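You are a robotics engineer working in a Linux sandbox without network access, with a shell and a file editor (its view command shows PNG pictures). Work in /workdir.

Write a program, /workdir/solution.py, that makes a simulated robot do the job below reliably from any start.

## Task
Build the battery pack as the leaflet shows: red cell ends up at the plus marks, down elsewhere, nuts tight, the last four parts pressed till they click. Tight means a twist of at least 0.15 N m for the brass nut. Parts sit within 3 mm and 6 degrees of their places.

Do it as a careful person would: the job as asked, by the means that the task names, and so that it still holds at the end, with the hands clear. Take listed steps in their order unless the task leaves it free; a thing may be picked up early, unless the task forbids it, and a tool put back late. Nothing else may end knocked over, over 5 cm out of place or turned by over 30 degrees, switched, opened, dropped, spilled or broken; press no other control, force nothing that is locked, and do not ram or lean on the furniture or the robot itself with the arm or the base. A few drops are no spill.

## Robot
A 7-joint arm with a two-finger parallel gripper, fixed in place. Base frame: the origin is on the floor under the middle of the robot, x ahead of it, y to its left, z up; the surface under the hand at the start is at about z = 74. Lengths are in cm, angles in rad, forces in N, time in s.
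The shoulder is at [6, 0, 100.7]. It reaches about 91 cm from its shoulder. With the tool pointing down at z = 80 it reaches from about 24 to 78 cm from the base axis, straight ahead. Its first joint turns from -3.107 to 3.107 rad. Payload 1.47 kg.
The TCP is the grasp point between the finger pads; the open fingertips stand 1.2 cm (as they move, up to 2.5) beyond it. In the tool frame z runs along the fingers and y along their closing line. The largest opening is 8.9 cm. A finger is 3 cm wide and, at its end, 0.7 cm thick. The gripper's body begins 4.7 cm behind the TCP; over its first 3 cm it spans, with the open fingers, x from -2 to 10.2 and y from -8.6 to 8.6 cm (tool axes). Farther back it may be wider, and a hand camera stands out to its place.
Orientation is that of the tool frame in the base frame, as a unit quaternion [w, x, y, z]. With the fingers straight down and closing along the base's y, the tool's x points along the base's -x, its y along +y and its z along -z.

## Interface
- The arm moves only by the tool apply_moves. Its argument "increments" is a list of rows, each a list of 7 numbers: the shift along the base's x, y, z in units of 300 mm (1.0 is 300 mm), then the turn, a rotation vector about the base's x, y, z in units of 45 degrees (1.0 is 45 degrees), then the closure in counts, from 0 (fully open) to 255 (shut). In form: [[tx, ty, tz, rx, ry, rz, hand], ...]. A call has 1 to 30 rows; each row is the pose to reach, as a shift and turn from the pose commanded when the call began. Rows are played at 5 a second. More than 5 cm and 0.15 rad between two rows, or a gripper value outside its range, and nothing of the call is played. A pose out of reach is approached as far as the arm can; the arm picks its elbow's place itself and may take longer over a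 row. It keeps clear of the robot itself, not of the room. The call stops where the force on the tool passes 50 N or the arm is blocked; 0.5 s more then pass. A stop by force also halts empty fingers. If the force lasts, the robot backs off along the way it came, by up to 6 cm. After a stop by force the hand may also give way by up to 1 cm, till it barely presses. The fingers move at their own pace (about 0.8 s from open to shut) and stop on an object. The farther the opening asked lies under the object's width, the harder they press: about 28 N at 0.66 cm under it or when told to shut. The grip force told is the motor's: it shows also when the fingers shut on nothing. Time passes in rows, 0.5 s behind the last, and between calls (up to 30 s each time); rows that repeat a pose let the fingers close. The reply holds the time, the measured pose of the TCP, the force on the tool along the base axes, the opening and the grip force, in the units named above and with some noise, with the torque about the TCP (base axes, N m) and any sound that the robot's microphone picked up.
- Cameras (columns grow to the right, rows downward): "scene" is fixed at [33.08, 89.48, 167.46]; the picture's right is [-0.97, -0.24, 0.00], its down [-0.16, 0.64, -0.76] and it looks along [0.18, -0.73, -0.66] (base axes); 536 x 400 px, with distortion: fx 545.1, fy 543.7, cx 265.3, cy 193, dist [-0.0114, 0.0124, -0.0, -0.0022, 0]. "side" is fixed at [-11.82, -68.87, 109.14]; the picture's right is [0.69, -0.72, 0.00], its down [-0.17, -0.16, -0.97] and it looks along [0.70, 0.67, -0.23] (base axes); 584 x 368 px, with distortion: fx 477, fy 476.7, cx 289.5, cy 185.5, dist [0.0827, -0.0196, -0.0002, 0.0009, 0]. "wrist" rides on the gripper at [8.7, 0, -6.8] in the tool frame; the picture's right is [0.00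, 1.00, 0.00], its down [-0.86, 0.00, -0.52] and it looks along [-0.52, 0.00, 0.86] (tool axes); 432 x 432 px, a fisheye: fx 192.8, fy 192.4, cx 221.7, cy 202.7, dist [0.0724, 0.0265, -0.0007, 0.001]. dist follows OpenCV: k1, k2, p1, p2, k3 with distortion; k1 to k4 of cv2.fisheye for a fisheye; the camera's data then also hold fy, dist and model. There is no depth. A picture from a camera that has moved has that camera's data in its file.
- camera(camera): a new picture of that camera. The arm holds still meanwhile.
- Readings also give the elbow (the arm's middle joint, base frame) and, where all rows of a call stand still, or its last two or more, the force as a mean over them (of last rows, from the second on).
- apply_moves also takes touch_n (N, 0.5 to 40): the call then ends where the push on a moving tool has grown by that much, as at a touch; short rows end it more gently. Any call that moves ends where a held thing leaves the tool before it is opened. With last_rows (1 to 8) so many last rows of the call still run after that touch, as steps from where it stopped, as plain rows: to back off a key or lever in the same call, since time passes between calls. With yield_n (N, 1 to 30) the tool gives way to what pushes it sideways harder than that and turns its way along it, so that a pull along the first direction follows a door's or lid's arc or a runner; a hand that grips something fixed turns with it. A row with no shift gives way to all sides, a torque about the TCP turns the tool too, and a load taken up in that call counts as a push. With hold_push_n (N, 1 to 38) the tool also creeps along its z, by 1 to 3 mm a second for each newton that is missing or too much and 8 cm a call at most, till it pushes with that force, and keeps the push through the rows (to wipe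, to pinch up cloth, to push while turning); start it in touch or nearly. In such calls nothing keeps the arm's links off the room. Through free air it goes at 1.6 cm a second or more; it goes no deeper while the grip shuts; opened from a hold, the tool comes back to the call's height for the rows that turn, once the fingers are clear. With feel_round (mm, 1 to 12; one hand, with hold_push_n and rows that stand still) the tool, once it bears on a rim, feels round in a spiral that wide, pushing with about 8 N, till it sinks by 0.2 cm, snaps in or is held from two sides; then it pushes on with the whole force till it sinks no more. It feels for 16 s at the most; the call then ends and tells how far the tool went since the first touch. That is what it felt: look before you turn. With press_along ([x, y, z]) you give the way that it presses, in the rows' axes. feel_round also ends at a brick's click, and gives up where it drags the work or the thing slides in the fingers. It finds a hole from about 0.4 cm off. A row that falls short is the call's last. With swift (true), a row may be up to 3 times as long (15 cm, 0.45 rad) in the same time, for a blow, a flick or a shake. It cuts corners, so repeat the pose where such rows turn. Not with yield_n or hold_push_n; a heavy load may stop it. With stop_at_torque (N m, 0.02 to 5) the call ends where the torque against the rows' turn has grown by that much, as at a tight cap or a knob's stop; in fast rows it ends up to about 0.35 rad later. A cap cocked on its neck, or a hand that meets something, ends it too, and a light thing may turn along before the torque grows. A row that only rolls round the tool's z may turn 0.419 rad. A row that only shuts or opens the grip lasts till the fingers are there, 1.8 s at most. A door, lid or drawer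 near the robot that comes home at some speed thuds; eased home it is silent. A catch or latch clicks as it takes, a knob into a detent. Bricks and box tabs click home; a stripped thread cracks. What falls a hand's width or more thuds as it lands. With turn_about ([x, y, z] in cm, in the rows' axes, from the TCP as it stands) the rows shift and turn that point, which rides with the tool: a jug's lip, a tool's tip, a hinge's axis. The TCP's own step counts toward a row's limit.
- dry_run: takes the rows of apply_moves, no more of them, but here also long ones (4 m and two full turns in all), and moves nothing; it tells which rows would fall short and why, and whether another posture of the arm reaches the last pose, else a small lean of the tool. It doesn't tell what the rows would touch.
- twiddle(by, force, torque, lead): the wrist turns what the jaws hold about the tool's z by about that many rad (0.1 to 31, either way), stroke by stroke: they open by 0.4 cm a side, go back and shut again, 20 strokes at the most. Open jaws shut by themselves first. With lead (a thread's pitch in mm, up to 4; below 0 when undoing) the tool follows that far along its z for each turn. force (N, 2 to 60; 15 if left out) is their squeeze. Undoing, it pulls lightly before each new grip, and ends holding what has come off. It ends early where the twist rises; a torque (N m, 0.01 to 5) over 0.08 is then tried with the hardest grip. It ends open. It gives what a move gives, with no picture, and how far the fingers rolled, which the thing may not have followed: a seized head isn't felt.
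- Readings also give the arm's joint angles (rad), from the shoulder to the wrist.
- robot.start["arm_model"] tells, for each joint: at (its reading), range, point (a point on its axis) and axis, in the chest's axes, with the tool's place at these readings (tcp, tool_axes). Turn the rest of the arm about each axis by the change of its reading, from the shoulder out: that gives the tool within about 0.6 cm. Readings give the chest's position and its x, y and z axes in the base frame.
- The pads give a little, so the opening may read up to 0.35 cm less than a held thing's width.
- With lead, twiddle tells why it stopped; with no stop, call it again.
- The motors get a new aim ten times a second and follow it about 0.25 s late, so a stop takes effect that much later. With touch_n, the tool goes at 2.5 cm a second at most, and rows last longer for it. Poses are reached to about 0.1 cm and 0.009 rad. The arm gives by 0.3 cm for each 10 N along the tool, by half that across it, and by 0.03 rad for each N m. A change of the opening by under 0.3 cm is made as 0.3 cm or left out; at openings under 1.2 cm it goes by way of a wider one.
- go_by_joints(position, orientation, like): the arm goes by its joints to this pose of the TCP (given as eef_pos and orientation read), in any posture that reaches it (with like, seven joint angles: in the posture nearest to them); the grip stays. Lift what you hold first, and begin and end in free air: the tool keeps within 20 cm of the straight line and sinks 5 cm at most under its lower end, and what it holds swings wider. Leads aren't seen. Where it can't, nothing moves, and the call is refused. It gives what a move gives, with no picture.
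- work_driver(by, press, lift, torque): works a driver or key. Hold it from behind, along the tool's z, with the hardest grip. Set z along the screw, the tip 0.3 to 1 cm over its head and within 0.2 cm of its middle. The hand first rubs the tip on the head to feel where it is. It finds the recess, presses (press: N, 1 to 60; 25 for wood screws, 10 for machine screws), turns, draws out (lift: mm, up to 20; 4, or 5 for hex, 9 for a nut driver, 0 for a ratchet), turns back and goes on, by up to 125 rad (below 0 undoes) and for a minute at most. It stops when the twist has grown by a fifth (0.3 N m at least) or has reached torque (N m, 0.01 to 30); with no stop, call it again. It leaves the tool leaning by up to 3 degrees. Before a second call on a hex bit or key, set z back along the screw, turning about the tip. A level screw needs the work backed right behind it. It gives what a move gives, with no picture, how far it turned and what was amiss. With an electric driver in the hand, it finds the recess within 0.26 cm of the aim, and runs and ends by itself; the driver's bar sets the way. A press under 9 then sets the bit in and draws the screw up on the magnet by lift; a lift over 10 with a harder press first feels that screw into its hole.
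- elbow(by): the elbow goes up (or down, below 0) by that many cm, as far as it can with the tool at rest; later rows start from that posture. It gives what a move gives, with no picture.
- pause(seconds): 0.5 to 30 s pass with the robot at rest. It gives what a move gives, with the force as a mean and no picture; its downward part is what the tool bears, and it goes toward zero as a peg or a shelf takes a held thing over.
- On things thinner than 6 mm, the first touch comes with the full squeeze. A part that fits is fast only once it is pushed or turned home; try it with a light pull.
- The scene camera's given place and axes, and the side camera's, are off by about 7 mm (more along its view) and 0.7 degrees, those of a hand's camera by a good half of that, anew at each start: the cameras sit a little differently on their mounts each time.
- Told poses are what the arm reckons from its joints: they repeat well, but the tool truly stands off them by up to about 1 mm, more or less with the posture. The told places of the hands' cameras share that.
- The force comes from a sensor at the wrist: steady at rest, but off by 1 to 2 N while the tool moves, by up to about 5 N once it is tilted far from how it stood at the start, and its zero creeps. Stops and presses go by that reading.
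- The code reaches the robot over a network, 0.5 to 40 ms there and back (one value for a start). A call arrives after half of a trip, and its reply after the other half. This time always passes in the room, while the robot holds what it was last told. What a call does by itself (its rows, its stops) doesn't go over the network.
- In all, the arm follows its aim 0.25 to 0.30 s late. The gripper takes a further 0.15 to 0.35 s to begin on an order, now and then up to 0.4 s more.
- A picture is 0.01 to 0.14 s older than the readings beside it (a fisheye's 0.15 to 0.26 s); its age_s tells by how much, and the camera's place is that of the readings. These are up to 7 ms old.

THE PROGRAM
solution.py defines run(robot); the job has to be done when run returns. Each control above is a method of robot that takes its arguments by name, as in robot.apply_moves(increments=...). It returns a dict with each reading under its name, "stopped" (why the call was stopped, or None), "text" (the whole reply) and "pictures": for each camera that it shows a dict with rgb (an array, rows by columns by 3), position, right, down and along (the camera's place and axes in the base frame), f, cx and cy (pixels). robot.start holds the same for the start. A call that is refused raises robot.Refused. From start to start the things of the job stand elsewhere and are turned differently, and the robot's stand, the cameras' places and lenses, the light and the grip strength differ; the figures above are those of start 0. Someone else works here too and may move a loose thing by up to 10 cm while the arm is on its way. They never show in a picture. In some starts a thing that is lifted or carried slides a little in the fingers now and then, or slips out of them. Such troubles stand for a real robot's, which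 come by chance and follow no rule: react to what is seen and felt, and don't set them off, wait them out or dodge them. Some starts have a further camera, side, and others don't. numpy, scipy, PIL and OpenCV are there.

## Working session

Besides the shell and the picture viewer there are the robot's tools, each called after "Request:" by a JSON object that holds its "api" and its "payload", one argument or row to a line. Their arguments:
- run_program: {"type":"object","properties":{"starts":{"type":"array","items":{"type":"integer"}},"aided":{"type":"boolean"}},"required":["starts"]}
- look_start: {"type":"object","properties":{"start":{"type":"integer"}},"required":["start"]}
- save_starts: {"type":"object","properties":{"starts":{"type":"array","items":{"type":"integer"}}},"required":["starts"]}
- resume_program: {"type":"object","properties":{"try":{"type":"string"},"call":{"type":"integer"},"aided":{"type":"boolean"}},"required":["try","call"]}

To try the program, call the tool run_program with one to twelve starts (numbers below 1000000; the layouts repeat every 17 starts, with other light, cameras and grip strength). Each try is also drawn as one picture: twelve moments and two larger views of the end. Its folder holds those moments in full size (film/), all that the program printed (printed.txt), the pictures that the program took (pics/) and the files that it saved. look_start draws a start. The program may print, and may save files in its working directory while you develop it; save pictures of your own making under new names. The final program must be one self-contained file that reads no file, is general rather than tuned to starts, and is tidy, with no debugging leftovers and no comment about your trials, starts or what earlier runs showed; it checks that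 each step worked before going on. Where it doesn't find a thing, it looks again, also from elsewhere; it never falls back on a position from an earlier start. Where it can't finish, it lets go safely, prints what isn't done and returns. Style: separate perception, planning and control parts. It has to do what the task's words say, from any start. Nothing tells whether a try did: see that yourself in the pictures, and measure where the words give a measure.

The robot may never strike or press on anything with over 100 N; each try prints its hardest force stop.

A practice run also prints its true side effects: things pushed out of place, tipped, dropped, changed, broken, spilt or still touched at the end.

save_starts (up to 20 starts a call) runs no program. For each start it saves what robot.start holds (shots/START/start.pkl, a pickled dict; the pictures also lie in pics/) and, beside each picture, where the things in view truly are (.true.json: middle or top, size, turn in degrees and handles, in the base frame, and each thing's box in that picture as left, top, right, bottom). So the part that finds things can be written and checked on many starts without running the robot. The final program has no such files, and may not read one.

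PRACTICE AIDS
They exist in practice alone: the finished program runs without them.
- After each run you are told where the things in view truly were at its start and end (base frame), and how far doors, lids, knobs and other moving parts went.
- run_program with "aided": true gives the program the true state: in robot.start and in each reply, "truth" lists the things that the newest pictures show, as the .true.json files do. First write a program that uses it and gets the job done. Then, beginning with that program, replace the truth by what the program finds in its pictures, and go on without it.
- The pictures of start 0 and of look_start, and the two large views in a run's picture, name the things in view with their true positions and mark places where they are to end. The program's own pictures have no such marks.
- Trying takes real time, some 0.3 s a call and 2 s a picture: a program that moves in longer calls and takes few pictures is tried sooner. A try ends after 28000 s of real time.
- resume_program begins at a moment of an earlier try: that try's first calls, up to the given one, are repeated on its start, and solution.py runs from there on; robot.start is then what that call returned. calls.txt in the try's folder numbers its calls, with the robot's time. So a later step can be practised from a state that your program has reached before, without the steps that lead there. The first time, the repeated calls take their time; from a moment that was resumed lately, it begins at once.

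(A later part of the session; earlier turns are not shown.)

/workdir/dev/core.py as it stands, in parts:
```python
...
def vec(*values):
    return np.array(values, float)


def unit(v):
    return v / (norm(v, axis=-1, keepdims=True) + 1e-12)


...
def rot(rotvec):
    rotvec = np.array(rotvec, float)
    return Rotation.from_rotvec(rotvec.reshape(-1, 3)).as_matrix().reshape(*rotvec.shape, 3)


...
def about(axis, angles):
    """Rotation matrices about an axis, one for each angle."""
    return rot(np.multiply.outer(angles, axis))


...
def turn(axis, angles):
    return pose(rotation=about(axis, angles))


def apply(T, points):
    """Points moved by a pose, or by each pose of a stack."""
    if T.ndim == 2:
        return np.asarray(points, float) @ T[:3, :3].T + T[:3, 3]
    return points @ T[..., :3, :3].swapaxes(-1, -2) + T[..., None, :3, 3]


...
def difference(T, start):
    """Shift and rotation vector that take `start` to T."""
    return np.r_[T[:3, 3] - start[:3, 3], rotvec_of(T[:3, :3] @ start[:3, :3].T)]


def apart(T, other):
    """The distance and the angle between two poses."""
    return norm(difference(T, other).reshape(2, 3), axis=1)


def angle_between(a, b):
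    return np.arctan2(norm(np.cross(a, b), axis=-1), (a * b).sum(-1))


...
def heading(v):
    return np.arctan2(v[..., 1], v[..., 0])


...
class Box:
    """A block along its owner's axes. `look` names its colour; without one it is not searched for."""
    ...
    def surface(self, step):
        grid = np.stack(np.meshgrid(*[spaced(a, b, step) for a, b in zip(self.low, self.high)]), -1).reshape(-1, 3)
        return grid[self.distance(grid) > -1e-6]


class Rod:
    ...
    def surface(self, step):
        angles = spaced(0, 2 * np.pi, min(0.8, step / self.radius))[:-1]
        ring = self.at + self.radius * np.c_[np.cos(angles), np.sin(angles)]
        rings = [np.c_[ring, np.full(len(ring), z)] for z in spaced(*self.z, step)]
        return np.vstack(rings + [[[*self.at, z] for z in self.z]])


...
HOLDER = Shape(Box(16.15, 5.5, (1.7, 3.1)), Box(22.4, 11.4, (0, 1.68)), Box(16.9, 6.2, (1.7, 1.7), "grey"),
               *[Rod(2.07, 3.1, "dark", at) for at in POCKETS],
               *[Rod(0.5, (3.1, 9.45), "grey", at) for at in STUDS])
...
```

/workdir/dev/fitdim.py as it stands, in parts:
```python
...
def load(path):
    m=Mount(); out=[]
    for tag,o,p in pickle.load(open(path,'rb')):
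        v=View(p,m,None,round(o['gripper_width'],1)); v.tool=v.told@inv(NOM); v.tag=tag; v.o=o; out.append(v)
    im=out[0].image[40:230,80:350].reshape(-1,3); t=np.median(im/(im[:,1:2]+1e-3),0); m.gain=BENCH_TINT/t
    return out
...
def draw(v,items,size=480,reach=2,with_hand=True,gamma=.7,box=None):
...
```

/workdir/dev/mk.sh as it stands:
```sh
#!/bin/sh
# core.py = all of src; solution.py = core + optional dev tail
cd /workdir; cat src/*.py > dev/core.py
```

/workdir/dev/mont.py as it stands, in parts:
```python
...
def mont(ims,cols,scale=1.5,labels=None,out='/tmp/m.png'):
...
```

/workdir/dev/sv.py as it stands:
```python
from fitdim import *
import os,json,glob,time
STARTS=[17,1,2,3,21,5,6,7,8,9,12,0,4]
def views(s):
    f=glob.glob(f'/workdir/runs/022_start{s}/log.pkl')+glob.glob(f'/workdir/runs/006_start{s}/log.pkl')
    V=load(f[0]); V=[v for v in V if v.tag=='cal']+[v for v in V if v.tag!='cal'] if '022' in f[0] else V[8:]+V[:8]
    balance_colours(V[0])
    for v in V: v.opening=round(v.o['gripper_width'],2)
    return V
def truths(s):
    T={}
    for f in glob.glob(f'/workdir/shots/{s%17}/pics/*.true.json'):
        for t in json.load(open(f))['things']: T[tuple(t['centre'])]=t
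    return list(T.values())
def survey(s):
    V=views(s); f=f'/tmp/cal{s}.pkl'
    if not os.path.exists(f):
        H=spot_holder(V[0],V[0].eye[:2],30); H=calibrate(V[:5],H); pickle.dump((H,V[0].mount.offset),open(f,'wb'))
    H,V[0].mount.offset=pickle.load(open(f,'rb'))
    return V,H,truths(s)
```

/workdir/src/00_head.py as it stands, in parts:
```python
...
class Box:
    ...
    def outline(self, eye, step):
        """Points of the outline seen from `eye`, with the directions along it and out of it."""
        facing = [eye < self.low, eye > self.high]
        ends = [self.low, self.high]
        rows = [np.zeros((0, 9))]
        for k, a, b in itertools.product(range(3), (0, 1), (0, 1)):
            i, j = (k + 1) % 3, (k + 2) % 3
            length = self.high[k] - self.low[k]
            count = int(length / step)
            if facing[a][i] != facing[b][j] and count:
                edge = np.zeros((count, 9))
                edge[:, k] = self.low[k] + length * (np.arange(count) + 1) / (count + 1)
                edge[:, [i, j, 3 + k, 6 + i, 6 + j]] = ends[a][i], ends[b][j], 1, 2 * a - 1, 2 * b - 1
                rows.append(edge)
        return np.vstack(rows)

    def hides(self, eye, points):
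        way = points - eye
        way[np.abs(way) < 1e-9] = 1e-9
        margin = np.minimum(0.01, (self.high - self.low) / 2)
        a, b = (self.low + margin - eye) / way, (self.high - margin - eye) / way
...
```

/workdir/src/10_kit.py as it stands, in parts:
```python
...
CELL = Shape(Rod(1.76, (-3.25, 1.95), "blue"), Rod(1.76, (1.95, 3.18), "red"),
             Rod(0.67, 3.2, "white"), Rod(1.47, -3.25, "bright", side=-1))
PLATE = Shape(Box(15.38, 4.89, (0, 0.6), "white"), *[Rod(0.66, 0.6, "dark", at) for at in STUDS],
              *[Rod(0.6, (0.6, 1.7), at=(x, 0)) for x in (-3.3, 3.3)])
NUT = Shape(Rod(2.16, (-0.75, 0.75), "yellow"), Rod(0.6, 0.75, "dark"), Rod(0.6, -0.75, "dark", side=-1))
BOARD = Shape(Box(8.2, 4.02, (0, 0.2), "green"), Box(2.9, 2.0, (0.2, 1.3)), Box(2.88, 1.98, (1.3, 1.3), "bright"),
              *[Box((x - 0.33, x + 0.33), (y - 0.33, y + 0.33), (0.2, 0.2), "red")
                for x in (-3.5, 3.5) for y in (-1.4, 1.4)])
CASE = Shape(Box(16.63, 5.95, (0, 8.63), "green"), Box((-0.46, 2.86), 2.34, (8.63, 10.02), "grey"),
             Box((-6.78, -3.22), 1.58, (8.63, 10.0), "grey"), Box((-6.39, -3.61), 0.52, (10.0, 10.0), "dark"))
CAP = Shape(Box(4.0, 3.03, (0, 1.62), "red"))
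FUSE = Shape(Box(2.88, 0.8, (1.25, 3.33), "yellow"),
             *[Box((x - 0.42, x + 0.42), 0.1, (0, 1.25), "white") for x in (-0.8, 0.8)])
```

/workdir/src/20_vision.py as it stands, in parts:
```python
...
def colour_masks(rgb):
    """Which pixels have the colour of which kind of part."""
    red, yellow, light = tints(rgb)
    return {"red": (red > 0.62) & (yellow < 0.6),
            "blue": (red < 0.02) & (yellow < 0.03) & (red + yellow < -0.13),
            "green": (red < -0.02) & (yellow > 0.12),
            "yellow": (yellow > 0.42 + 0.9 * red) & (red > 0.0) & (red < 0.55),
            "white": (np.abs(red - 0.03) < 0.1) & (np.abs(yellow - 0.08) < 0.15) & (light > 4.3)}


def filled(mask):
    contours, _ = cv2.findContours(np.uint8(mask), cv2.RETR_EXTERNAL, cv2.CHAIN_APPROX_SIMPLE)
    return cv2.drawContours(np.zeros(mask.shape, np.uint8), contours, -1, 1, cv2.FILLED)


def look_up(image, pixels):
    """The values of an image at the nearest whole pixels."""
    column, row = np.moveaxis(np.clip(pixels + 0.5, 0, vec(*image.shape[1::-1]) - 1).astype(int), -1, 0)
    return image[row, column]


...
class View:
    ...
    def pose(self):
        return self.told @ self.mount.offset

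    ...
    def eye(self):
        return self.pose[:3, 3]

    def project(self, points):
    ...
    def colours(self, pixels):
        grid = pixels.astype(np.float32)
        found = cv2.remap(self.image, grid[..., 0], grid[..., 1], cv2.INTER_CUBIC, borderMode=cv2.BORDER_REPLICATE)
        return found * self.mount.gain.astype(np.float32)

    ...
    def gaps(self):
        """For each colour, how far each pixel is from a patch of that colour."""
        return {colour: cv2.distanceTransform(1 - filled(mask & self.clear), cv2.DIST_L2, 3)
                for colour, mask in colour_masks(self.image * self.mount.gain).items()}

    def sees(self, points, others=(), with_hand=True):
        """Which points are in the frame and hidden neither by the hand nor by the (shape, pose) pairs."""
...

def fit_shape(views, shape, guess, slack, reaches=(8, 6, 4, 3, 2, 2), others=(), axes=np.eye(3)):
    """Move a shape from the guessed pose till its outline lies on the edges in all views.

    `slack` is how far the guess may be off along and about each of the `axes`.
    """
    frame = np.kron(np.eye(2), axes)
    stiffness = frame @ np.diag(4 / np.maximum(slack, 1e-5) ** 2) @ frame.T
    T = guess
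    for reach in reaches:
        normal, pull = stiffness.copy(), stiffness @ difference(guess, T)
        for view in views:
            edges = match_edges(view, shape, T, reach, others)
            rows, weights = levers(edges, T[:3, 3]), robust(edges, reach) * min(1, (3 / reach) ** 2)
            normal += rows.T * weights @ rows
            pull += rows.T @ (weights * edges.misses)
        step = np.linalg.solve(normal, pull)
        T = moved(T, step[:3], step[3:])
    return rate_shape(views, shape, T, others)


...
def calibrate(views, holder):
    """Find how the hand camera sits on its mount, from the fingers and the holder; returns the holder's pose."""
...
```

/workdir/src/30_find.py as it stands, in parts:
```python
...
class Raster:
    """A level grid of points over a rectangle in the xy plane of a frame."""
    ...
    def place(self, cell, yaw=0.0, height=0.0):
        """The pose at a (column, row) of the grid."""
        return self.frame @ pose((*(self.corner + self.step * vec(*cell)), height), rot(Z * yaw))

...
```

```bash
cd /workdir && python - <<'E'
p='/workdir/src/20_vision.py'; s=open(p).read()
s=s.replace('(red < 0.02) & (yellow < 0.03) & (red + yellow < -0.13)','(yellow < 0.04) & (red + yellow < -0.04)').replace('0.42 + 0.9 * red) & (red > 0.0)','0.36 + 0.9 * red) & (red > 0.05)')
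open(p,'w').write(s)
E
cat >> src/10_kit.py <<'E'


@dataclass(eq=False)
class Pinch:
    """Two opposite faces that the fingers can take: those of a box, across one of its axes."""
    box: Box
    axis: int
    cost: float = 0.0


@dataclass(eq=False)
class Kind:
    name: str
    count: int
    shape: Shape
    colours: tuple          # the colours that it is found by, the main one first
    rests: list             # the orientations in which it can stand or lie
    wobble: float           # how far it may lean from these
    twins: np.ndarray       # the turns that make no difference to it
    pinches: list

    @functools.cached_property
    def paint(self):
        """For each of its colours, the points of the surface that have it."""
        return {colour: np.vstack([s.surface(self.shape.radius / 4) for s in self.shape.solids if s.look == colour])
                for colour in self.colours}


UP, LEFT, DOWN, RIGHT = about(X, np.arange(4) * np.pi / 2)
ONE_WAY, TWO_WAYS, ALL_ROUND = (turn(Z, np.arange(n) * 2 * np.pi / n) for n in (1, 2, 24))

KINDS = {kind.name: kind for kind in (
    Kind("case", 1, CASE, ("green",), [UP, LEFT, RIGHT], 0.06, ONE_WAY,
         [Pinch(Box(5, 6.0, (4.5, 8.65)), 1), Pinch(Box((-0.5, 2.9), 2.34, (8.65, 10.05)), 0, 0.5)]),
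    Kind("plate", 1, PLATE, ("white",), [UP], 0.2, TWO_WAYS, [Pinch(Box(9, 4.93, (0, 0.6)), 1)]),
    Kind("board", 1, BOARD, ("green",), [UP], 0.3, TWO_WAYS,
         [Pinch(Box(2.82, 2.0, (0.2, 1.3)), 0), Pinch(Box(2.82, 2.0, (0.2, 1.3)), 1),
          Pinch(Box(8.2, 4.02, (0, 0.2)), 1, 0.5)]),
    Kind("cap", 1, CAP, ("red",), [UP], 0.1, TWO_WAYS, [Pinch(Box(4.1, 3.07, (0, 1.7)), k) for k in (0, 1)]),
    Kind("fuse", 1, FUSE, ("yellow",), [LEFT, UP], 0.15, TWO_WAYS,
         [Pinch(Box(2.92, 0.85, (1.25, 3.35)), k) for k in (0, 1)]),
    Kind("cell", 10, CELL, ("blue", "red"), [UP, DOWN, LEFT], 0.02, ALL_ROUND, [Pinch(Box(0.6, 1.82, 6.4), 1)]),
    Kind("nut", 2, NUT, ("yellow",), [UP, LEFT], 0.04, ALL_ROUND, [Pinch(Box(0.6, 2.16, 1.5), 1)]))}
E
cat >> src/30_find.py <<'E'


def colour_votes(views, raster, colour, height):
    """For each point of the raster, lifted by `height`, the share of the views that show the colour there."""
    shown, seen = 0, 0
    for view in views:
        pixels = view.project(raster.points + Z * height)
        weight = look_up(view.clear, pixels) * (30 / norm(raster.points - view.eye, axis=-1)) ** 2
        shown, seen = shown + weight * (look_up(view.gaps[colour], pixels) == 0), seen + weight
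    return np.float32(shown / (seen + 0.3))


def peaks(votes, spacing, least, count):
    """Up to `count` cells with the highest votes, `spacing` cells apart."""
    found = []
    for _ in range(count):
        _, peak, _, cell = cv2.minMaxLoc(votes)
        if peak < least:
            break
        found.append(cell)
        cv2.circle(votes, cell, int(spacing), 0, cv2.FILLED)
    return found


def nearest_views(views, point, count=6):
    showing = [view for view in views if look_up(view.clear, view.project(point))]
    return sorted(showing, key=lambda view: norm(view.eye - point))[:count]


def lay_in_patches(views, kind, rest, spot):
    """A rough pose near a spot of the bench in which the part lies within patches of its colours in all views.

    Returns the pose and by how many cm it misses them on average.
    """
    random = np.random.default_rng(0)
    points = np.vstack(list(kind.paint.values()))
    middle = points.mean(0)
    points = random.permutation(points - middle)[:50] @ rest.T
    spread = vec(*[0.25 * kind.shape.radius] * 2, 0.6, kind.wobble, kind.wobble, 0.4)
    first = np.r_[spot - Z * points[:, 2].min(), 0, 0, 0]
    guesses = first + np.outer(np.arange(12) * np.pi / 6, np.eye(6)[5])
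    for scale in np.geomspace(1, 0.12, 9):
        guesses = np.vstack([guesses, guesses.repeat(12, 0) + scale * spread * random.normal(size=(144, 6))])
        poses = pose(guesses[:, :3], rot(guesses[:, 3:] * (1, 1, 0)) @ about(Z, guesses[:, 5]))
        cloud = apply(poses, points)
        misses = []
        for view in views:
            pixels = view.project(cloud)
            gap = np.min([look_up(view.gaps[colour], pixels) for colour in kind.colours], axis=0)
            gap = np.minimum(gap * norm(view.eye - spot) / view.focal[0], 1.0)
            misses.append(np.where(look_up(view.clear, pixels), gap, 0.03).mean(1))
        misses = np.sort(misses, axis=0)[:max(2, len(views) - 1)].mean(0)
        height = cloud[..., 2].min(1) - spot[2]
        order = np.argsort(misses + np.maximum(-0.2 * height, 0.004 * height) + 0.01 * norm(guesses[:, 3:5], axis=1))
        guesses = guesses[order[:12]]
    return poses[order[0]] @ pose(rotation=rest) @ pose(-middle), misses[order[0]]


@dataclass(eq=False)
class Part:
    kind: Kind
    pose: np.ndarray
    score: float = 1.0
    seated: bool = False

    @property
    def middle(self):
        return apply(self.pose, self.kind.shape.middle)

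    @property
    def points(self):
        return apply(self.pose, self.kind.shape.points)

    def distance(self, other):
        """The gap to another part; below 0 where they would overlap."""
        return min(a.kind.shape.distance(apply(inv(a.pose), np.vstack([b.points, b.middle]))).min()
                   for a, b in ((self, other), (other, self)))


def colour_share(views, kind, T, others):
    """The share of the part's visible surface that has the right colour."""
    right = []
    for view, (colour, points) in itertools.product(views, kind.paint.items()):
        points = apply(T, points)
        points = points[view.sees(points, [*others, (kind.shape, T)])]
        right += list(look_up(view.gaps[colour], view.project(points)) < 2.5)
    return sum(right) / (len(right) + 1)


def fit_part(views, kind, guess, others=(), slack=0.8):
    """The part whose outline fits the views best near the guessed pose, rated by outline and colour."""
    views = nearest_views(views, apply(guess, kind.shape.middle)) or views[-1:]
    fit = fit_shape(views, kind.shape, guess, [slack] * 3 + [kind.wobble] * 2 + [0.3], others=others)
    return Part(kind, fit.pose, fit.score * min(1, 0.3 + colour_share(views, kind, fit.pose, others)))


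def search(views, kind, raster, allowed, others=()):
    """Parts of a kind that the views may show on the allowed cells of the raster, the likeliest first."""
    heights = (0.9, 3.8) if kind.name == "cell" else (5.0,) if kind.name == "case" else (0.7, 2.0)
    size = min(kind.shape.radius, 1.4 if kind.name == "cell" else 6) / raster.step
    votes = np.max([cv2.GaussianBlur(colour_votes(views, raster, kind.colours[0], height) * allowed, (0, 0), size / 4)
                    for height in heights], axis=0)
    found = []
    for cell in peaks(votes, 1.3 * size, 0.2, 2 * kind.count + 2):
        spot = raster.place(cell)[:3, 3]
        near = nearest_views(views, spot + Z)
        for rest in kind.rests if len(near) > 1 else ():
            guess, miss = lay_in_patches(near, kind, rest, spot)
            middle = apply(guess, np.vstack(list(kind.paint.values()))).mean(0)
            reverse = pose(middle, rot(np.pi * (guess[:3, :3] @ rest.T)[:, 2])) @ pose(-middle) @ guess
            if miss < 0.25:
                found += [fit_part(near, kind, T, others) for T in (guess, reverse)]
    return sorted(found, key=lambda part: -part.score)
E
sh dev/mk.sh; cat > dev/t_find.py <<'E'
import sys; sys.path.insert(0,'/workdir/dev')
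from sv import *
NM=dict(case='pack case',plate='contact plate',board='circuit board',cap='terminal guard',fuse='blade fuse',cell='battery cell',nut='brass nut')
def cmp(p,T):
    c=[t for t in T if t['name']==NM[p.kind.name]]
    if not c: return '(%.0f,%.0f)'%tuple(p.middle[:2])
    t=min(c,key=lambda t:norm(vec(*t['centre'])-p.middle)); e=norm(vec(*t['centre'])-p.middle); dt=np.degrees(angle_between(p.pose[:3,2],Z))-t['tilt']
    return '' if e<.25 and abs(dt)<2.5 else '[e%.1f t%.0f]'%(e,dt)
if __name__=='__main__':
  for s in map(int,sys.argv[1:]):
    V,H,T=survey(s); r=Raster(H,(-42,44),(-32,27),.4); t0=time.time(); out=[]
    for k in KINDS.values():
        got=[]
        for p in search(V,k,r,1):
            if all(p.distance(q)>-.05 for q in got): got.append(p)
        out.append(k.name+' '+' '.join(('| ' if i==k.count else '')+'%d'%(100*p.score)+(cmp(p,T) if i<k.count else '') for i,p in enumerate(got[:k.count+1])))
    print(s,'%.0fs'%(time.time()-t0),'; '.join(out))
E
export OMP_NUM_THREADS=1 OPENBLAS_NUM_THREADS=1; python dev/t_find.py 17 1 2 3 21 5 > /tmp/o1 2>&1 & python dev/t_find.py 6 7 8 9 12 4; wait; cat /tmp/o1
```

```text
6 15s case 84; plate 90 | 90; board 31[e12.6 t-3] | 11; cap 88(77,1) | 45; fuse 84[e0.5 t15] | 53; cell 91 88 85 82 62 61 59[e0.3 t-2] 58 55[e0.1 t-3] 50[e0.3 t4]; nut 89[e0.1 t5] 83 | 63
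7 14s case 63[e1.6 t-5] | 34; plate 84[e0.3 t7] | 84; board 11[e32.2 t-6]; cap 85(76,16); fuse 86[e0.5 t11] | 46; cell 84 83 78 74 74 72 62 58[e0.2 t-3] 57 52; nut 87[e0.2 t3] 84 | 63
8 13s case 85 | 36; plate 90 | 90; board 24[e13.0 t18] | 15; cap 89(35,-1) | 49; fuse 88[e0.2 t6] | 45; cell 85 81 75[e0.3 t1] 62 57 54[e0.1 t-3] 54[e0.1 t-3] 51[e0.1 t-4] 51 38[e1.8 t3]; nut 81[e0.3 t3] 79[e0.2 t3] | 60
9 15s case 81[e1.4 t-0] | 42; plate 96[e0.2 t5] | 96; board 24[e34.1 t-9] | 16; cap 87(81,-7) | 46; fuse 85 | 61; cell 87 85 80 63 62[e0.2 t-3] 59 50 50 40[e1.0 t2] 37[e0.8 t1]; nut 90 83 | 71
12 13s case 61 | 3; plate 87 | 87; board 22[e9.2 t22] | 19; cap 93(50,-12) | 36; fuse 46[e0.9 t-11] | 44; cell 86 81[e0.2 t3] 79 76 62 57 56 54 53; nut 86[e0.1 t3] 80 | 61
4 15s case 66 | 5; plate 71[e0.2 t6] | 71; board 31[e2.1 t34] | 11; cap 69(72,4); fuse 81[e0.2 t13] | 41; cell 69[e0.3 t1] 67[e0.5 t3] 66[e0.2 t3] 51[e0.2 t-4] 42[e1.2 t2] 37[e0.5 t-4] 36 32[e0.7 t3] 30[e0.9 t-1]; nut 74[e0.2 t3] 55[e24.4 t86] | 49
17 13s case 60[e0.8 t0] | 28; plate 81[e0.2 t7] | 81; board 15[e46.0 t-14] | 13; cap 81(64,-42) | 38; fuse 81[e0.2 t3] | 47; cell 79 62 60[e0.4 t4] 53[e0.1 t4] 49[e0.3 t1] 47[e1.5 t-177] 46 37[e0.3 t1]; nut 82 60[e33.6 t94] | 59
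1 14s case 37[e2.3 t-1] | 16; plate 89[e0.3 t6] | 89; board 81[e0.3 t1] | 25; cap 95(18,-62) | 51; fuse 79[e0.1 t-9] | 53; cell 85 85 85 83 77 73[e0.0 t3] 64[e0.1 t-3] 63 61[e0.2 t-3] 60; nut 87[e0.1 t3] 86[e0.2 t4] | 66
2 14s case 65[e1.4 t4]; plate 79[e0.3 t6] | 79; board 59[e0.3 t-3] | 35; cap 86(77,3); fuse 67 | 50; cell 70[e0.4 t0] 58[e0.3 t1] 54[e0.5 t3] 52[e0.6 t-4] 50[e0.4 t-1] 50 44[e0.3 t-3] 40 38[e0.7 t1] 35[e1.0 t3]; nut 76 75 | 50
3 13s case 84 | 20; plate 94[e0.1 t4] | 94; board 32[e34.0 t11] | 13; cap 94(85,-28) | 47; fuse 67[e0.3 t-84] | 60; cell 89 82 81 80 78 59[e0.3 t-2] 52[e0.1 t-3] 41[e1.1 t3] 38[e1.4 t-178]; nut 79[e0.1 t5] 76 | 72
21 14s case 77[e0.3 t1] | 33; plate 87 | 87; board 14[e39.5 t-35] | 9; cap 86(73,4); fuse 76[e0.4 t17] | 50; cell 89[e0.4 t1] 86 68 58 54 52[e0.2 t3] 51[e0.2 t-4] 49[e0.4 t1] 46 44[e1.4 t2] | 22; nut 80[e0.3 t6] 56[e24.0 t80] | 52
5 13s case 81 | 7; plate 93[e0.2 t5] | 93; board 30[e19.1 t43] | 14; cap 90(77,-2); fuse 74[e0.4 t13] | 48; cell 85 85 83 83 73 59 56 47[e0.3 t-1]; nut 86 79[e0.1 t3] | 64
```

```bash
cd /workdir && cat > /tmp/a.py <<'E'
import sys; sys.path.insert(0,'/workdir/dev')
from t_find import *
ims=[]
for s,n in [(7,'plate'),(21,'fuse'),(7,'case')]:
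    V,H,T=survey(s); t=[t for t in T if t['name']==NM[n]][0]; r=Raster(pose((*t['centre'][:2],H[2,3])),(-8,8),(-8,8),.4)
    p=search(V,KINDS[n],r,1)[0]; print(p.score,cmp(p,T),p.middle,t['centre'])
    ims+=[draw(v,[(p.kind.shape,p.pose)],300) for v in nearest_views(V,p.middle)]
mont(ims,6,1.0)
E
python /tmp/a.py
```

```text
0.8321191262531686 [e0.3 t7] [ 59.728 -16.54   75.492] [59.9, -16.5, 75.2]
0.8790202687849139 [e0.1 t5] [47.039 18.951 74.516] [47.0, 18.9, 74.4]
0.643906122982919 [e1.6 t-3] [43.888 -8.359 77.137] [45.5, -8.3, 77.0]
```

View /tmp/m.png

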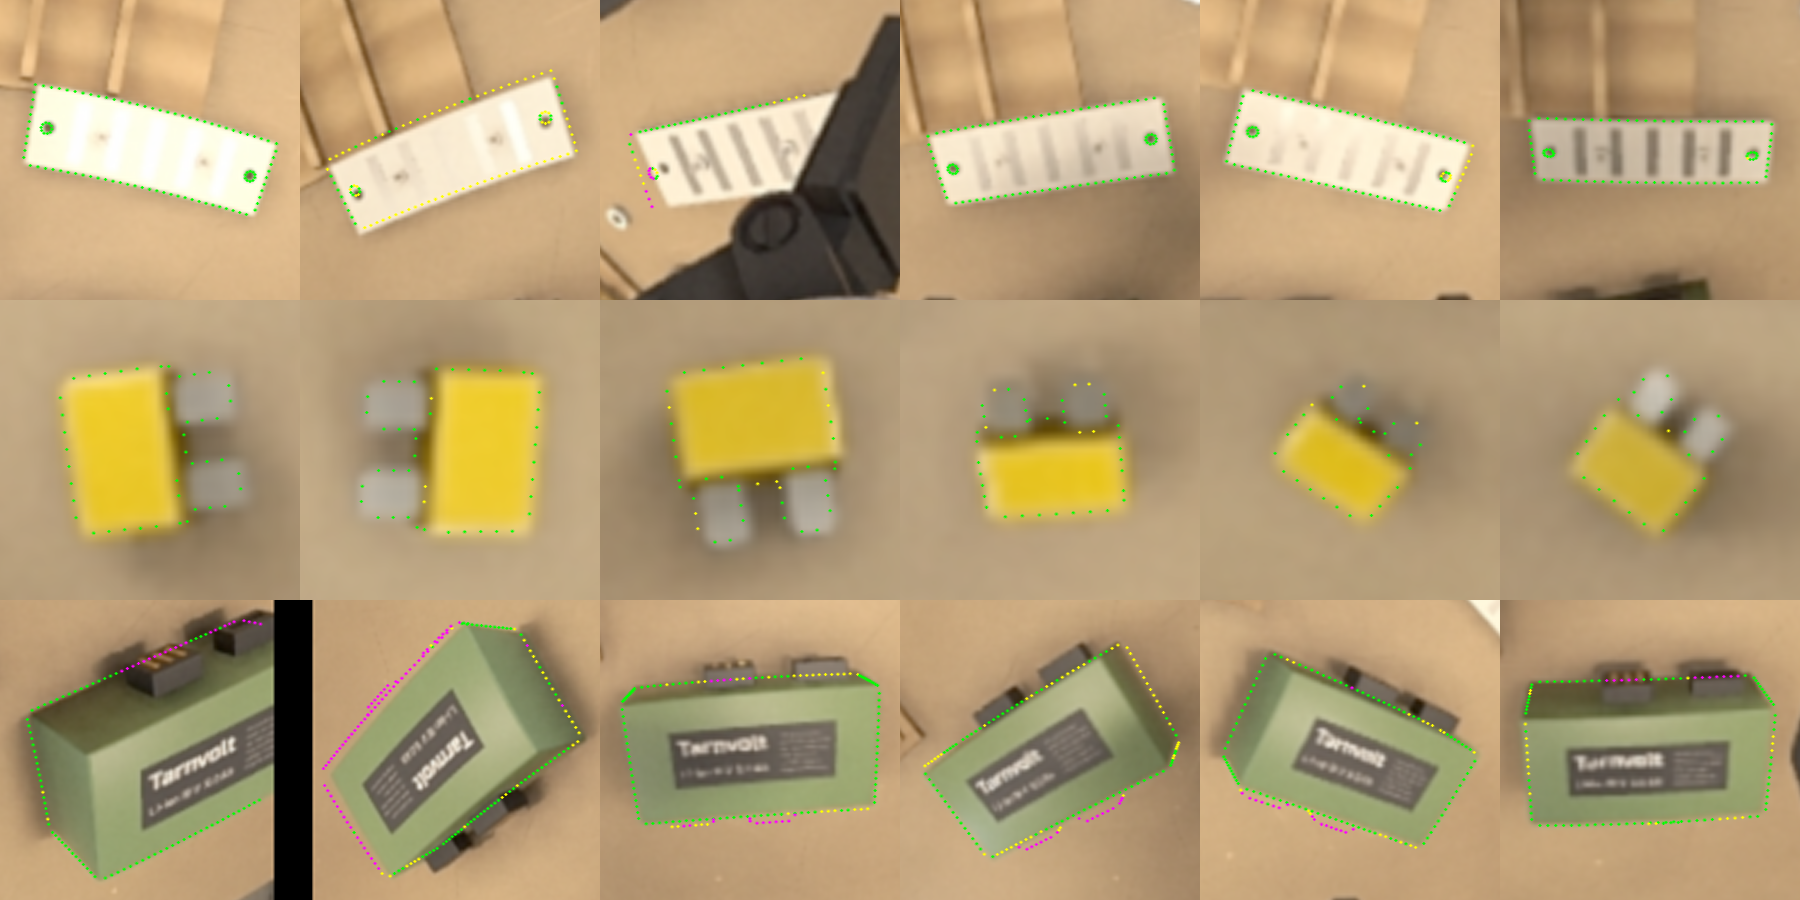

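```bash
cd /workdir && cat > /tmp/a.py <<'E'
import sys; sys.path.insert(0,'/workdir/dev')
from t_find import *
for s in (7,2,21,17):
    V,H,T=survey(s); L=pickle.load(open(f'/workdir/runs/022_start{s}/log.pkl','rb')); o=[]
    for v,l in zip(V,L):
        f=fit_shape([v],HOLDER,H,[1,1,0,0,0,0],reaches=(4,4,4,3,3,2,2)); d=difference(f.pose,H); o.append('%.2f,%.2f'%(d[0],d[1]) if f.score>.5 else '-')
    print(s,[l[2].get('age_s') for l in L[:6]]); [print('   ',' | '.join(o[i:i+5])) for i in range(0,20,5)]
E
python /tmp/a.py
```

```text
7 [0.198, 0.198, 0.185, 0.202, 0.186, 0.176]
    -0.02,-0.02 | -0.00,0.10 | -0.01,0.07 | -0.02,-0.06 | 0.03,-0.03
    -0.51,-0.11 | -0.15,-0.15 | -0.04,-0.05 | 0.00,0.04 | 0.08,0.20
    0.33,-0.32 | -0.15,-0.13 | -0.15,-0.11 | -0.11,0.07 | -0.23,-0.07
    - | -0.16,-0.04 | -0.08,-0.09 | -0.10,-0.13 | -
2 [0.221, 0.232, 0.225, 0.226, 0.219, 0.227]
    - | -0.01,-0.10 | 0.04,0.05 | -0.07,0.06 | -0.00,-0.03
    -0.39,-0.05 | -0.00,0.13 | 0.00,0.21 | -0.08,0.17 | 0.21,0.40
    - | 0.05,-0.20 | 0.07,-0.02 | 0.08,-0.06 | -0.09,-0.01
    - | 0.07,-0.06 | 0.04,0.07 | -0.16,-0.11 | -
21 [0.204, 0.185, 0.201, 0.183, 0.198, 0.202]
    0.02,0.01 | -0.00,0.13 | -0.01,0.00 | -0.03,-0.03 | 0.02,-0.02
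    -0.49,-0.36 | -0.13,0.14 | -0.10,0.06 | -0.03,0.17 | 0.27,-0.11
    0.22,-0.45 | 0.05,-0.11 | 0.02,-0.10 | 0.05,-0.63 | 0.15,-0.37
    - | -0.00,-0.17 | -0.01,-0.20 | 0.09,-0.43 | -
17 [0.199, 0.196, 0.201, 0.183, 0.205, 0.208]
    0.03,0.07 | 0.01,-0.12 | 0.01,0.04 | -0.02,-0.03 | -0.00,0.02
    -0.56,0.11 | -0.25,0.07 | 0.01,0.15 | 0.33,0.12 | 0.65,-0.02
    0.63,-0.50 | 0.37,-0.24 | 0.09,-0.20 | -0.21,-0.14 | -0.50,-0.27
    -0.24,-0.26 | -0.31,-0.30 | 0.10,-0.29 | 0.14,-0.42 | 0.34,0.07
```

```bash
cd /workdir && head -12 runs/022_start7/calls.txt | cut -c1-150; cat > /tmp/a.py <<'E'
import sys; sys.path.insert(0,'/workdir/dev')
from t_find import *
for s in (7,17):
    V,H,T=survey(s); H=calibrate(V,H); o=[]; print(s,H[:3,3],np.degrees(heading(H[:3,0])),difference(V[0].mount.offset,np.eye(4)))
    for v in V:
        f=fit_shape([v],HOLDER,H,[1,1,0,0,0,0],reaches=(4,4,4,3,3,2,2)); d=difference(f.pose,H); o.append('%.2f,%.2f'%(d[0],d[1]) if f.score>.5 else '-')
    [print('   ',' | '.join(o[i:i+5])) for i in range(0,20,5)]
E
python /tmp/a.py
```

```text
1 1.8 s apply_moves
2 7.4 s apply_moves
3 8.2 s elbow
4 10.1 s apply_moves
5 10.1 s camera
6 14.8 s apply_moves
7 14.8 s camera
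8 18.5 s apply_moves
9 18.5 s camera
10 22.3 s apply_moves
11 22.3 s camera
12 25.2 s apply_moves
7 [57.588 12.941 74.003] -90.03993495881075 [-0.285  0.186 -0.94  -0.006  0.012  0.005]
    0.02,0.00 | -0.02,0.09 | 0.01,0.08 | 0.01,-0.07 | 0.05,-0.08
    -0.38,-0.06 | -0.02,-0.12 | 0.03,-0.04 | 0.00,0.02 | -0.01,0.20
    0.23,-0.20 | -0.17,-0.06 | -0.10,-0.04 | -0.01,0.15 | -0.07,0.02
    - | -0.08,0.04 | -0.04,0.01 | -0.10,-0.02 | -
17 [62.588 -6.941 73.988] -90.0368326881013 [-0.151 -0.06  -0.657 -0.005  0.001  0.002]
    0.02,0.13 | -0.00,-0.15 | -0.01,0.03 | -0.03,-0.03 | 0.01,0.02
    -0.11,-0.11 | -0.04,-0.10 | -0.04,0.02 | 0.01,0.02 | 0.08,-0.13
    0.05,-0.22 | 0.08,-0.02 | 0.07,-0.02 | 0.06,0.01 | 0.05,-0.14
    0.26,0.01 | -0.08,0.02 | 0.09,0.08 | -0.09,-0.07 | -0.13,-0.07
```

```bash
cd /workdir
sed -i 's/H=calibrate(V\[:5\],H)/H=calibrate(V,H)/' dev/sv.py; rm /tmp/cal*.pkl; python - <<'E'
p='/workdir/src/10_kit.py'; s=open(p).read()
s=s.replace('''        """For each of its colours, the points of the surface that have it."""
        return {colour: np.vstack([s.surface(self.shape.radius / 4) for s in self.shape.solids if s.look == colour])
                for colour in self.colours}''','''        """For each of its colours, grey included, the points of the surface that have it."""
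        solids = {colour: [s for s in self.shape.solids if s.look == colour] for colour in (*self.colours, "grey")}
        return {colour: np.vstack([s.surface(self.shape.radius / 4) for s in group])
                for colour, group in solids.items() if group}''')
s=s.replace('(0, 1.25), "white")','(0, 1.25), "grey")')
open(p,'w').write(s)
p='/workdir/src/20_vision.py'; s=open(p).read()
s=s.replace('''            "white": (np.abs''','''            "grey": (np.abs(red - 0.04) < 0.13) & (np.abs(yellow - 0.05) < 0.18),
            "white": (np.abs''').replace('reaches=(8, 6, 4, 3, 2, 2)','reaches=(8, 7, 6, 5, 4, 3, 3, 2)')
open(p,'w').write(s)
p='/workdir/src/30_find.py'; s=open(p).read()
s=s.replace("points = np.vstack(list(kind.paint.values()))\n","points = np.vstack([kind.paint[colour] for colour in kind.colours])\n")
s=s.replace('''    Returns the pose and by how many cm it misses them on average.
''','''    Returns that pose and its reverse, or nothing if the part does not fit into them.
''').replace('"""A rough pose near','"""Find a pose near')
s=s.replace('''    return poses[order[0]] @ pose(rotation=rest) @ pose(-middle), misses[order[0]]
''','''    ways = poses[order[0]] @ TWO_WAYS @ pose(rotation=rest) @ pose(-middle)
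    return [] if misses[order[0]] > 0.25 else ways[:1] if abs(rest[2, 2]) > 0.9 and len(kind.twins) > 1 else ways
''')
s=s[:s.index('    heights = (0.9, 3.8)')]+'''    size = min(kind.shape.radius, 1.3 if kind.name == "cell" else 6) / raster.step
    found = []
    for rest in kind.rests:
        height = 0.6 + np.ptp(kind.shape.points @ rest[2]) / 2
        votes = colour_votes(views, raster, kind.colours[0], height)
        votes = cv2.GaussianBlur(votes, (0, 0), size / 4) - 0.8 * cv2.GaussianBlur(votes, (0, 0), 1.2 * size)
        for cell in peaks(votes * allowed, 1.2 * size, 0.1, 2 * kind.count + 2):
            spot = raster.place(cell)[:3, 3]
            near = nearest_views(views, spot + Z * height)
            if len(near) > 1:
                found += [fit_part(near, kind, T, others) for T in lay_in_patches(near, kind, rest, spot)]
    return sorted(found, key=lambda part: -part.score)


def leaflet_heights(views, raster):
    """The heights of the leaflets over the raster; they are big white sheets that lean back from their front edge."""
    white = np.uint8(colour_votes(views, raster, "white", 0) > 0.5)
    white = cv2.morphologyEx(filled(white), cv2.MORPH_OPEN, disc(3.5 / raster.step))
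    heights = np.zeros(white.shape, np.float32)
    for contour in cv2.findContours(white, cv2.RETR_EXTERNAL, cv2.CHAIN_APPROX_SIMPLE)[0]:
        sheet = cv2.dilate(cv2.drawContours(0 * white, [contour], 0, 1, cv2.FILLED), disc(1.2 / raster.step))
        corners = np.array([raster.place(c)[:3, 3] for c in cv2.approxPolyDP(contour, 1 / raster.step, True)[:, 0]])
        sides = np.roll(corners, -1, 0) - corners
        inward = np.cross(sides, Z) * np.sign(np.cross(sides, corners)[:, 2].sum())
        front = np.argmax((inward * unit(corners * (1, 1, 0))).sum(1))
        behind = (raster.points - corners[front]) @ unit(inward[front])
        heights = np.maximum(heights, sheet * np.clip(1.75 * (behind + 0.8), 0, 27))
    return np.float32(heights)


def relief(views, raster):
    """The heights of edges on which the views agree, whatever they belong to; below 0 where there is none."""
    levels = np.r_[np.arange(0, 3.3, 0.4), np.arange(4, 10, 0.75)]
    agreement = []
    for level in levels:
        slopes, total = 0, 0.5
        for view in views:
            pixels = view.project(raster.points + Z * level)
            light = cv2.GaussianBlur(np.log(view.colours(pixels)[..., 1].clip(0) + 12), (0, 0), 0.7)
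            weight = look_up(view.clear, pixels) * (30 / norm(raster.points - view.eye, axis=-1).clip(30)) ** 2
            slope = np.stack(np.gradient(light))
            slopes, total = slopes + weight * slope / (norm(slope, axis=0) + 0.03), total + weight
        agreement.append(cv2.GaussianBlur(norm(slopes / total, axis=0) ** 2, (0, 0), 1.5))
    return np.array(agreement), levels
'''
s=s.replace('''def colour_votes''','''def disc(radius):
    span = np.arange(-int(radius), int(radius) + 1)
    return np.uint8(np.hypot(*np.meshgrid(span, span)) <= radius)


def colour_votes''')
open(p,'w').write(s)
p='/workdir/dev/t_find.py'; s=open(p).read()
s=s.replace("out=[]\n","out=[]; ok=leaflet_heights(V,r)<2; acc=[]\n").replace("search(V,k,r,1)","search(V,k,r,ok,[(q.kind.shape,q.pose) for q in acc])").replace("for q in got): got.append(p)","for q in got) and all(p.distance(q)>-.3 for q in acc): got.append(p)\n        acc+=got[:k.count]")
open(p,'w').write(s)
E
sed -i 's/\[b.points, b.middle\]/[b.points, b.points.mean(0)]/' src/30_find.py
sh dev/mk.sh; export OMP_NUM_THREADS=1 OPENBLAS_NUM_THREADS=1; python dev/t_find.py 17 1 2 3 21 5 > /tmp/o1 2>&1 & python dev/t_find.py 6 7 8 9 12 4; wait; cat /tmp/o1
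```

```text
6 15s case 93; plate 91 | 16; board 89 | 34; cap 88(77,1) | 43; fuse 85[e0.5 t13] | 59; cell 91 89 85 81 66 61 56[e0.1 t-3] 55 46[e0.4 t4]; nut 89[e0.1 t5] 84 | 64
7 14s case 62[e1.6 t-6]; plate 88[e0.2 t6] | 21; board 75; cap 87(76,16); fuse 88[e0.4 t9] | 44; cell 88 86 78 78 77[e0.4 t1] 76 66 63 62 56; nut 87[e0.1 t5] 87[e0.0 t3] | 49
8 13s case 85; plate 95[e0.1 t3] | 16; board 84 | 28; cap 88(35,-1) | 48; fuse 83[e0.2 t11] | 38; cell 84 84 83 65 56 56 52 51 50[e0.1 t-5] 40[e1.5 t0]; nut 86[e0.2 t3] 84
9 14s case 77[e1.4 t0]; plate 96[e0.3 t4] | 63; board 73 | 29; cap 85(81,-7); fuse 87[e0.2 t-4] | 64; cell 86 84 78 62[e0.3 t4] 61 59[e0.2 t3] 51[e1.3 t-178] 50 49 39[e1.3 t2]; nut 88 82[e0.3 t2] | 70
12 13s case 75 | 26; plate 82 | 20; board 70 | 20; cap 92(50,-12) | 36; fuse 49[e0.8 t-8] | 37; cell 85 85 81 76 65 57 55[e0.2 t-3] 55 55 38[e1.2 t2]; nut 84[e0.1 t4] 80[e0.1 t4]
4 14s case 82[e0.3 t1] | 15; plate 82[e0.5 t4] | 35; board 77[e0.4 t1]; cap 74(72,3); fuse 81[e0.3 t14] | 37; cell 86 79[e0.3 t1] 77 56[e0.2 t3] 54[e0.2 t-3] 53 53[e0.3 t-3] 53[e0.3 t-2] 43[e1.0 t1] 36[e0.7 t2] | 12; nut 74 58[e53.5 t5]
17 12s case 82; plate 93 | 15; board 49[e0.2 t13] | 26; cap 93(64,-42) | 49; fuse 71[e0.2 t10] | 54; cell 88 83 76 72 66 61 52[e0.1 t-3]; nut 85[e0.2 t3] 80 | 72
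1 14s case 77[e1.4 t-1] | 40; plate 89[e0.3 t6] | 61; board 82 | 17; cap 95(18,-62) | 48; fuse 74[e0.1 t-15] | 58; cell 86 86 85 82 79 74 66 65 63 62[e0.1 t-3]; nut 87[e0.1 t4] 86 | 67
2 14s case 31[e2.6 t1] | 8; plate 78[e0.2 t5] | 14; board 68; cap 86(77,3); fuse 67 | 51; cell 79[e0.4 t1] 60[e0.3 t3] 59 56 50[e0.3 t0] 48 48[e0.2 t-4] 48[e0.3 t-1] 47[e0.4 t-4] 36[e1.1 t1]; nut 78[e0.1 t6] 74 | 51
3 12s case 97 | 32; plate 97[e0.2 t5] | 57; board 85; cap 93(85,-28); fuse 69[e47.4 t-71] | 68; cell 90 84 81 79 77 56 53 49[e0.3 t2] 42[e1.4 t-178]; nut 81 74 | 57
21 14s case 89 | 21; plate 90 | 43; board 44[e0.8 t-13] | 32; cap 92(73,3); fuse 79[e0.3 t15] | 50; cell 90[e0.3 t0] 88 76 64 63 60 58 56[e0.2 t-3] 49[e0.2 t-3] 38[e1.5 t3] | 13; nut 85[e0.3 t6] 50[e53.7 t94]
5 12s case 84[e0.2 t-3] | 16; plate 94[e0.2 t5] | 6; board 61[e0.2 t4] | 25; cap 93(77,-2); fuse 63[e0.4 t17] | 49; cell 85 85 84 82 72 58[e0.2 t-3] 52[e0.2 t4] 47[e0.3 t-1]; nut 86 80 | 68
```

```bash
cd /workdir && python - <<'E'
p='/workdir/src/00_head.py'; s=open(p).read()
s=s.replace('''        """Points of the outline seen from `eye`, with the directions along it and out of it."""
        facing''','''        """Points of the outline seen from `eye`, with the directions along it and out of it.

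        Edges beside a face that shows as a mere sliver are left out, as the picture blurs the two sides together.
        """
        facing''')
s=s.replace('''                rows.append(edge)
        return np.vstack(rows)

    def hides(self, eye, points):
        way = points - eye
        way[np.abs(way) < 1e-9] = 1e-9
        margin''','''                face, across = (i, j) if facing[a][i] else (j, i)
                breadth = (self.high - self.low)[across] * np.abs(unit(eye - edge[:, :3])[:, face]) / step
                rows.append(edge[(breadth < 0.25) | (breadth > 1.4)])
        return np.vstack(rows)

    def hides(self, eye, points):
        way = points - eye
        way[np.abs(way) < 1e-9] = 1e-9
        margin''')
open(p,'w').write(s)
E
sh dev/mk.sh; cat > /tmp/a.py <<'E'
import sys; sys.path.insert(0,'/workdir/dev')
from t_find import *
for n in ('plate','fuse','board'):
  o=[]
  for s in STARTS[:11]:
    V,H,T=survey(s); t=[t for t in T if t['name']==NM[n]][0]; r=Raster(pose((*t['centre'][:2],H[2,3])),(-8,8),(-8,8),.4)
    p=search(V,KINDS[n],r,1)[0]; o.append('%d z%.2f t%.0f'%(100*p.score,p.middle[2]-t['centre'][2],np.degrees(angle_between(p.pose[:3,2],Z))-t['tilt']))
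  print(n,' | '.join(o))
s,n=7,'case'
V,H,T=survey(s); t=[t for t in T if t['name']==NM[n]][0]; r=Raster(pose((*t['centre'][:2],H[2,3])),(-18,18),(-18,18),.4)
for p in search(V,KINDS[n],r,1): print(p.score,p.middle,p.pose[:3,0],p.pose[:3,2])
ims=[]
for s in (17,5):
    V,H,T=survey(s); r=Raster(H,(-42,44),(-32,27),.4); ims.append(np.uint8(255*colour_votes(V,r,'blue',3.8))[::-1]); ims.append(np.uint8(9*leaflet_heights(V,r))[::-1])
    t0=time.time(); A,L=relief(V,Raster(H,(-42,44),(-32,27),.25)); print(time.time()-t0); ims.append(np.uint8(np.clip(A.max(0)*700,0,255))[::-1])
mont(ims,3,2.5)
E
python /tmp/a.py
```

```text
plate 98 z0.02 t2 | 89 z-0.05 t4 | 78 z-0.02 t1 | 98 z0.09 t2 | 89 z0.02 t-0 | 97 z0.12 t0 | 95 z0.06 t2 | 84 z0.04 t-5 | 98 z0.03 t0 | 96 z0.03 t-0 | 83 z-0.17 t1
fuse 77 z0.06 t-0 | 83 z0.05 t-13 | 71 z0.04 t-2 | 74 z-0.17 t-83 | 83 z0.31 t15 | 80 z0.25 t9 | 74 z-0.11 t-83 | 79 z0.55 t18 | 87 z0.17 t10 | 87 z0.08 t-1 | 55 z-0.10 t-84
board 68 z-0.13 t5 | 85 z-0.01 t1 | 69 z-0.10 t-1 | 87 z-0.12 t-1 | 54 z0.32 t12 | 77 z-0.20 t2 | 91 z-0.19 t-0 | 83 z0.08 t0 | 88 z0.19 t0 | 78 z-0.02 t1 | 75 z0.07 t3
0.6987304497596833 [45.36  -8.436 77.093] [0.085 0.996 0.006] [ 0.996 -0.085 -0.009]
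0.6511960198222375 [44.029 -8.284 76.91 ] [0.073 0.997 0.001] [-0.997  0.073 -0.003]
0.6477756549564766 [43.938 -8.278 76.912] [-0.08  -0.997 -0.014] [-0.996  0.08   0.049]
0.6338430731765686 [43.945 -8.317 77.103] [ 0.074  0.997 -0.005] [-0.992  0.074  0.103]
0.6096968595581611 [44.034 -8.32  76.928] [-0.075 -0.997  0.005] [-0.997  0.075 -0.004]
0.601115329304855 [44.027 -8.316 77.058] [ 0.068  0.998 -0.005] [-0.998  0.068  0.018]
0.5994039992037103 [43.948 -8.229 76.787] [-0.093 -0.995 -0.024] [-0.996  0.093  0.011]
0.5851034330427372 [45.198 -8.415 77.007] [0.115 0.993 0.02 ] [ 0.993 -0.114 -0.039]
0.5486035521102044 [45.128 -8.412 76.874] [0.129 0.991 0.043] [ 0.991 -0.127 -0.035]
0.5465816146777464 [45.385 -8.408 77.037] [-0.077 -0.997  0.007] [ 0.992 -0.077 -0.103]
0.5439656866314234 [45.346 -8.437 77.069] [-0.058 -0.998  0.015] [ 0.997 -0.058 -0.042]
0.5267323631039911 [45.436 -8.385 76.99 ] [-0.075 -0.997 -0.001] [ 0.997 -0.075 -0.003]
0.37889485454365107 [43.913 -8.37  77.632] [ 0.028  0.991 -0.134] [-0.999  0.03   0.014]
0.32675105831208295 [45.205 -8.573 79.609] [0.128 0.986 0.108] [-0.093 -0.097  0.991]
0.3044395421714205 [45.529 -8.429 79.301] [0.081 0.996 0.036] [ 0.021 -0.037  0.999]
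0.2998546140198736 [45.167 -8.623 79.194] [-0.123 -0.985 -0.118] [-0.09  -0.107  0.99 ]
0.2943052506107348 [45.563 -8.428 79.312] [-0.069 -0.997 -0.03 ] [ 0.036 -0.032  0.999]
0.28243748950489006 [ 44.844 -10.212  76.868] [0.162 0.986 0.047] [ 0.985 -0.159 -0.066]
0.2617460377100352 [ 43.879 -10.415  77.211] [-0.107 -0.994 -0.029] [-0.993  0.105  0.061]
0.22225632659700723 [45.163 -8.417 79.441] [-0.192 -0.979 -0.072] [ 0.098 -0.092  0.991]
0.21057573853996028 [45.278 -8.407 79.738] [0.195 0.977 0.083] [ 0.099 -0.104  0.99 ]
0.13420407121121367 [45.273 -9.296 78.83 ] [ 0.121 -0.976  0.179] [0.99  0.131 0.047]
3.2192842960357666
2.1458659172058105
```

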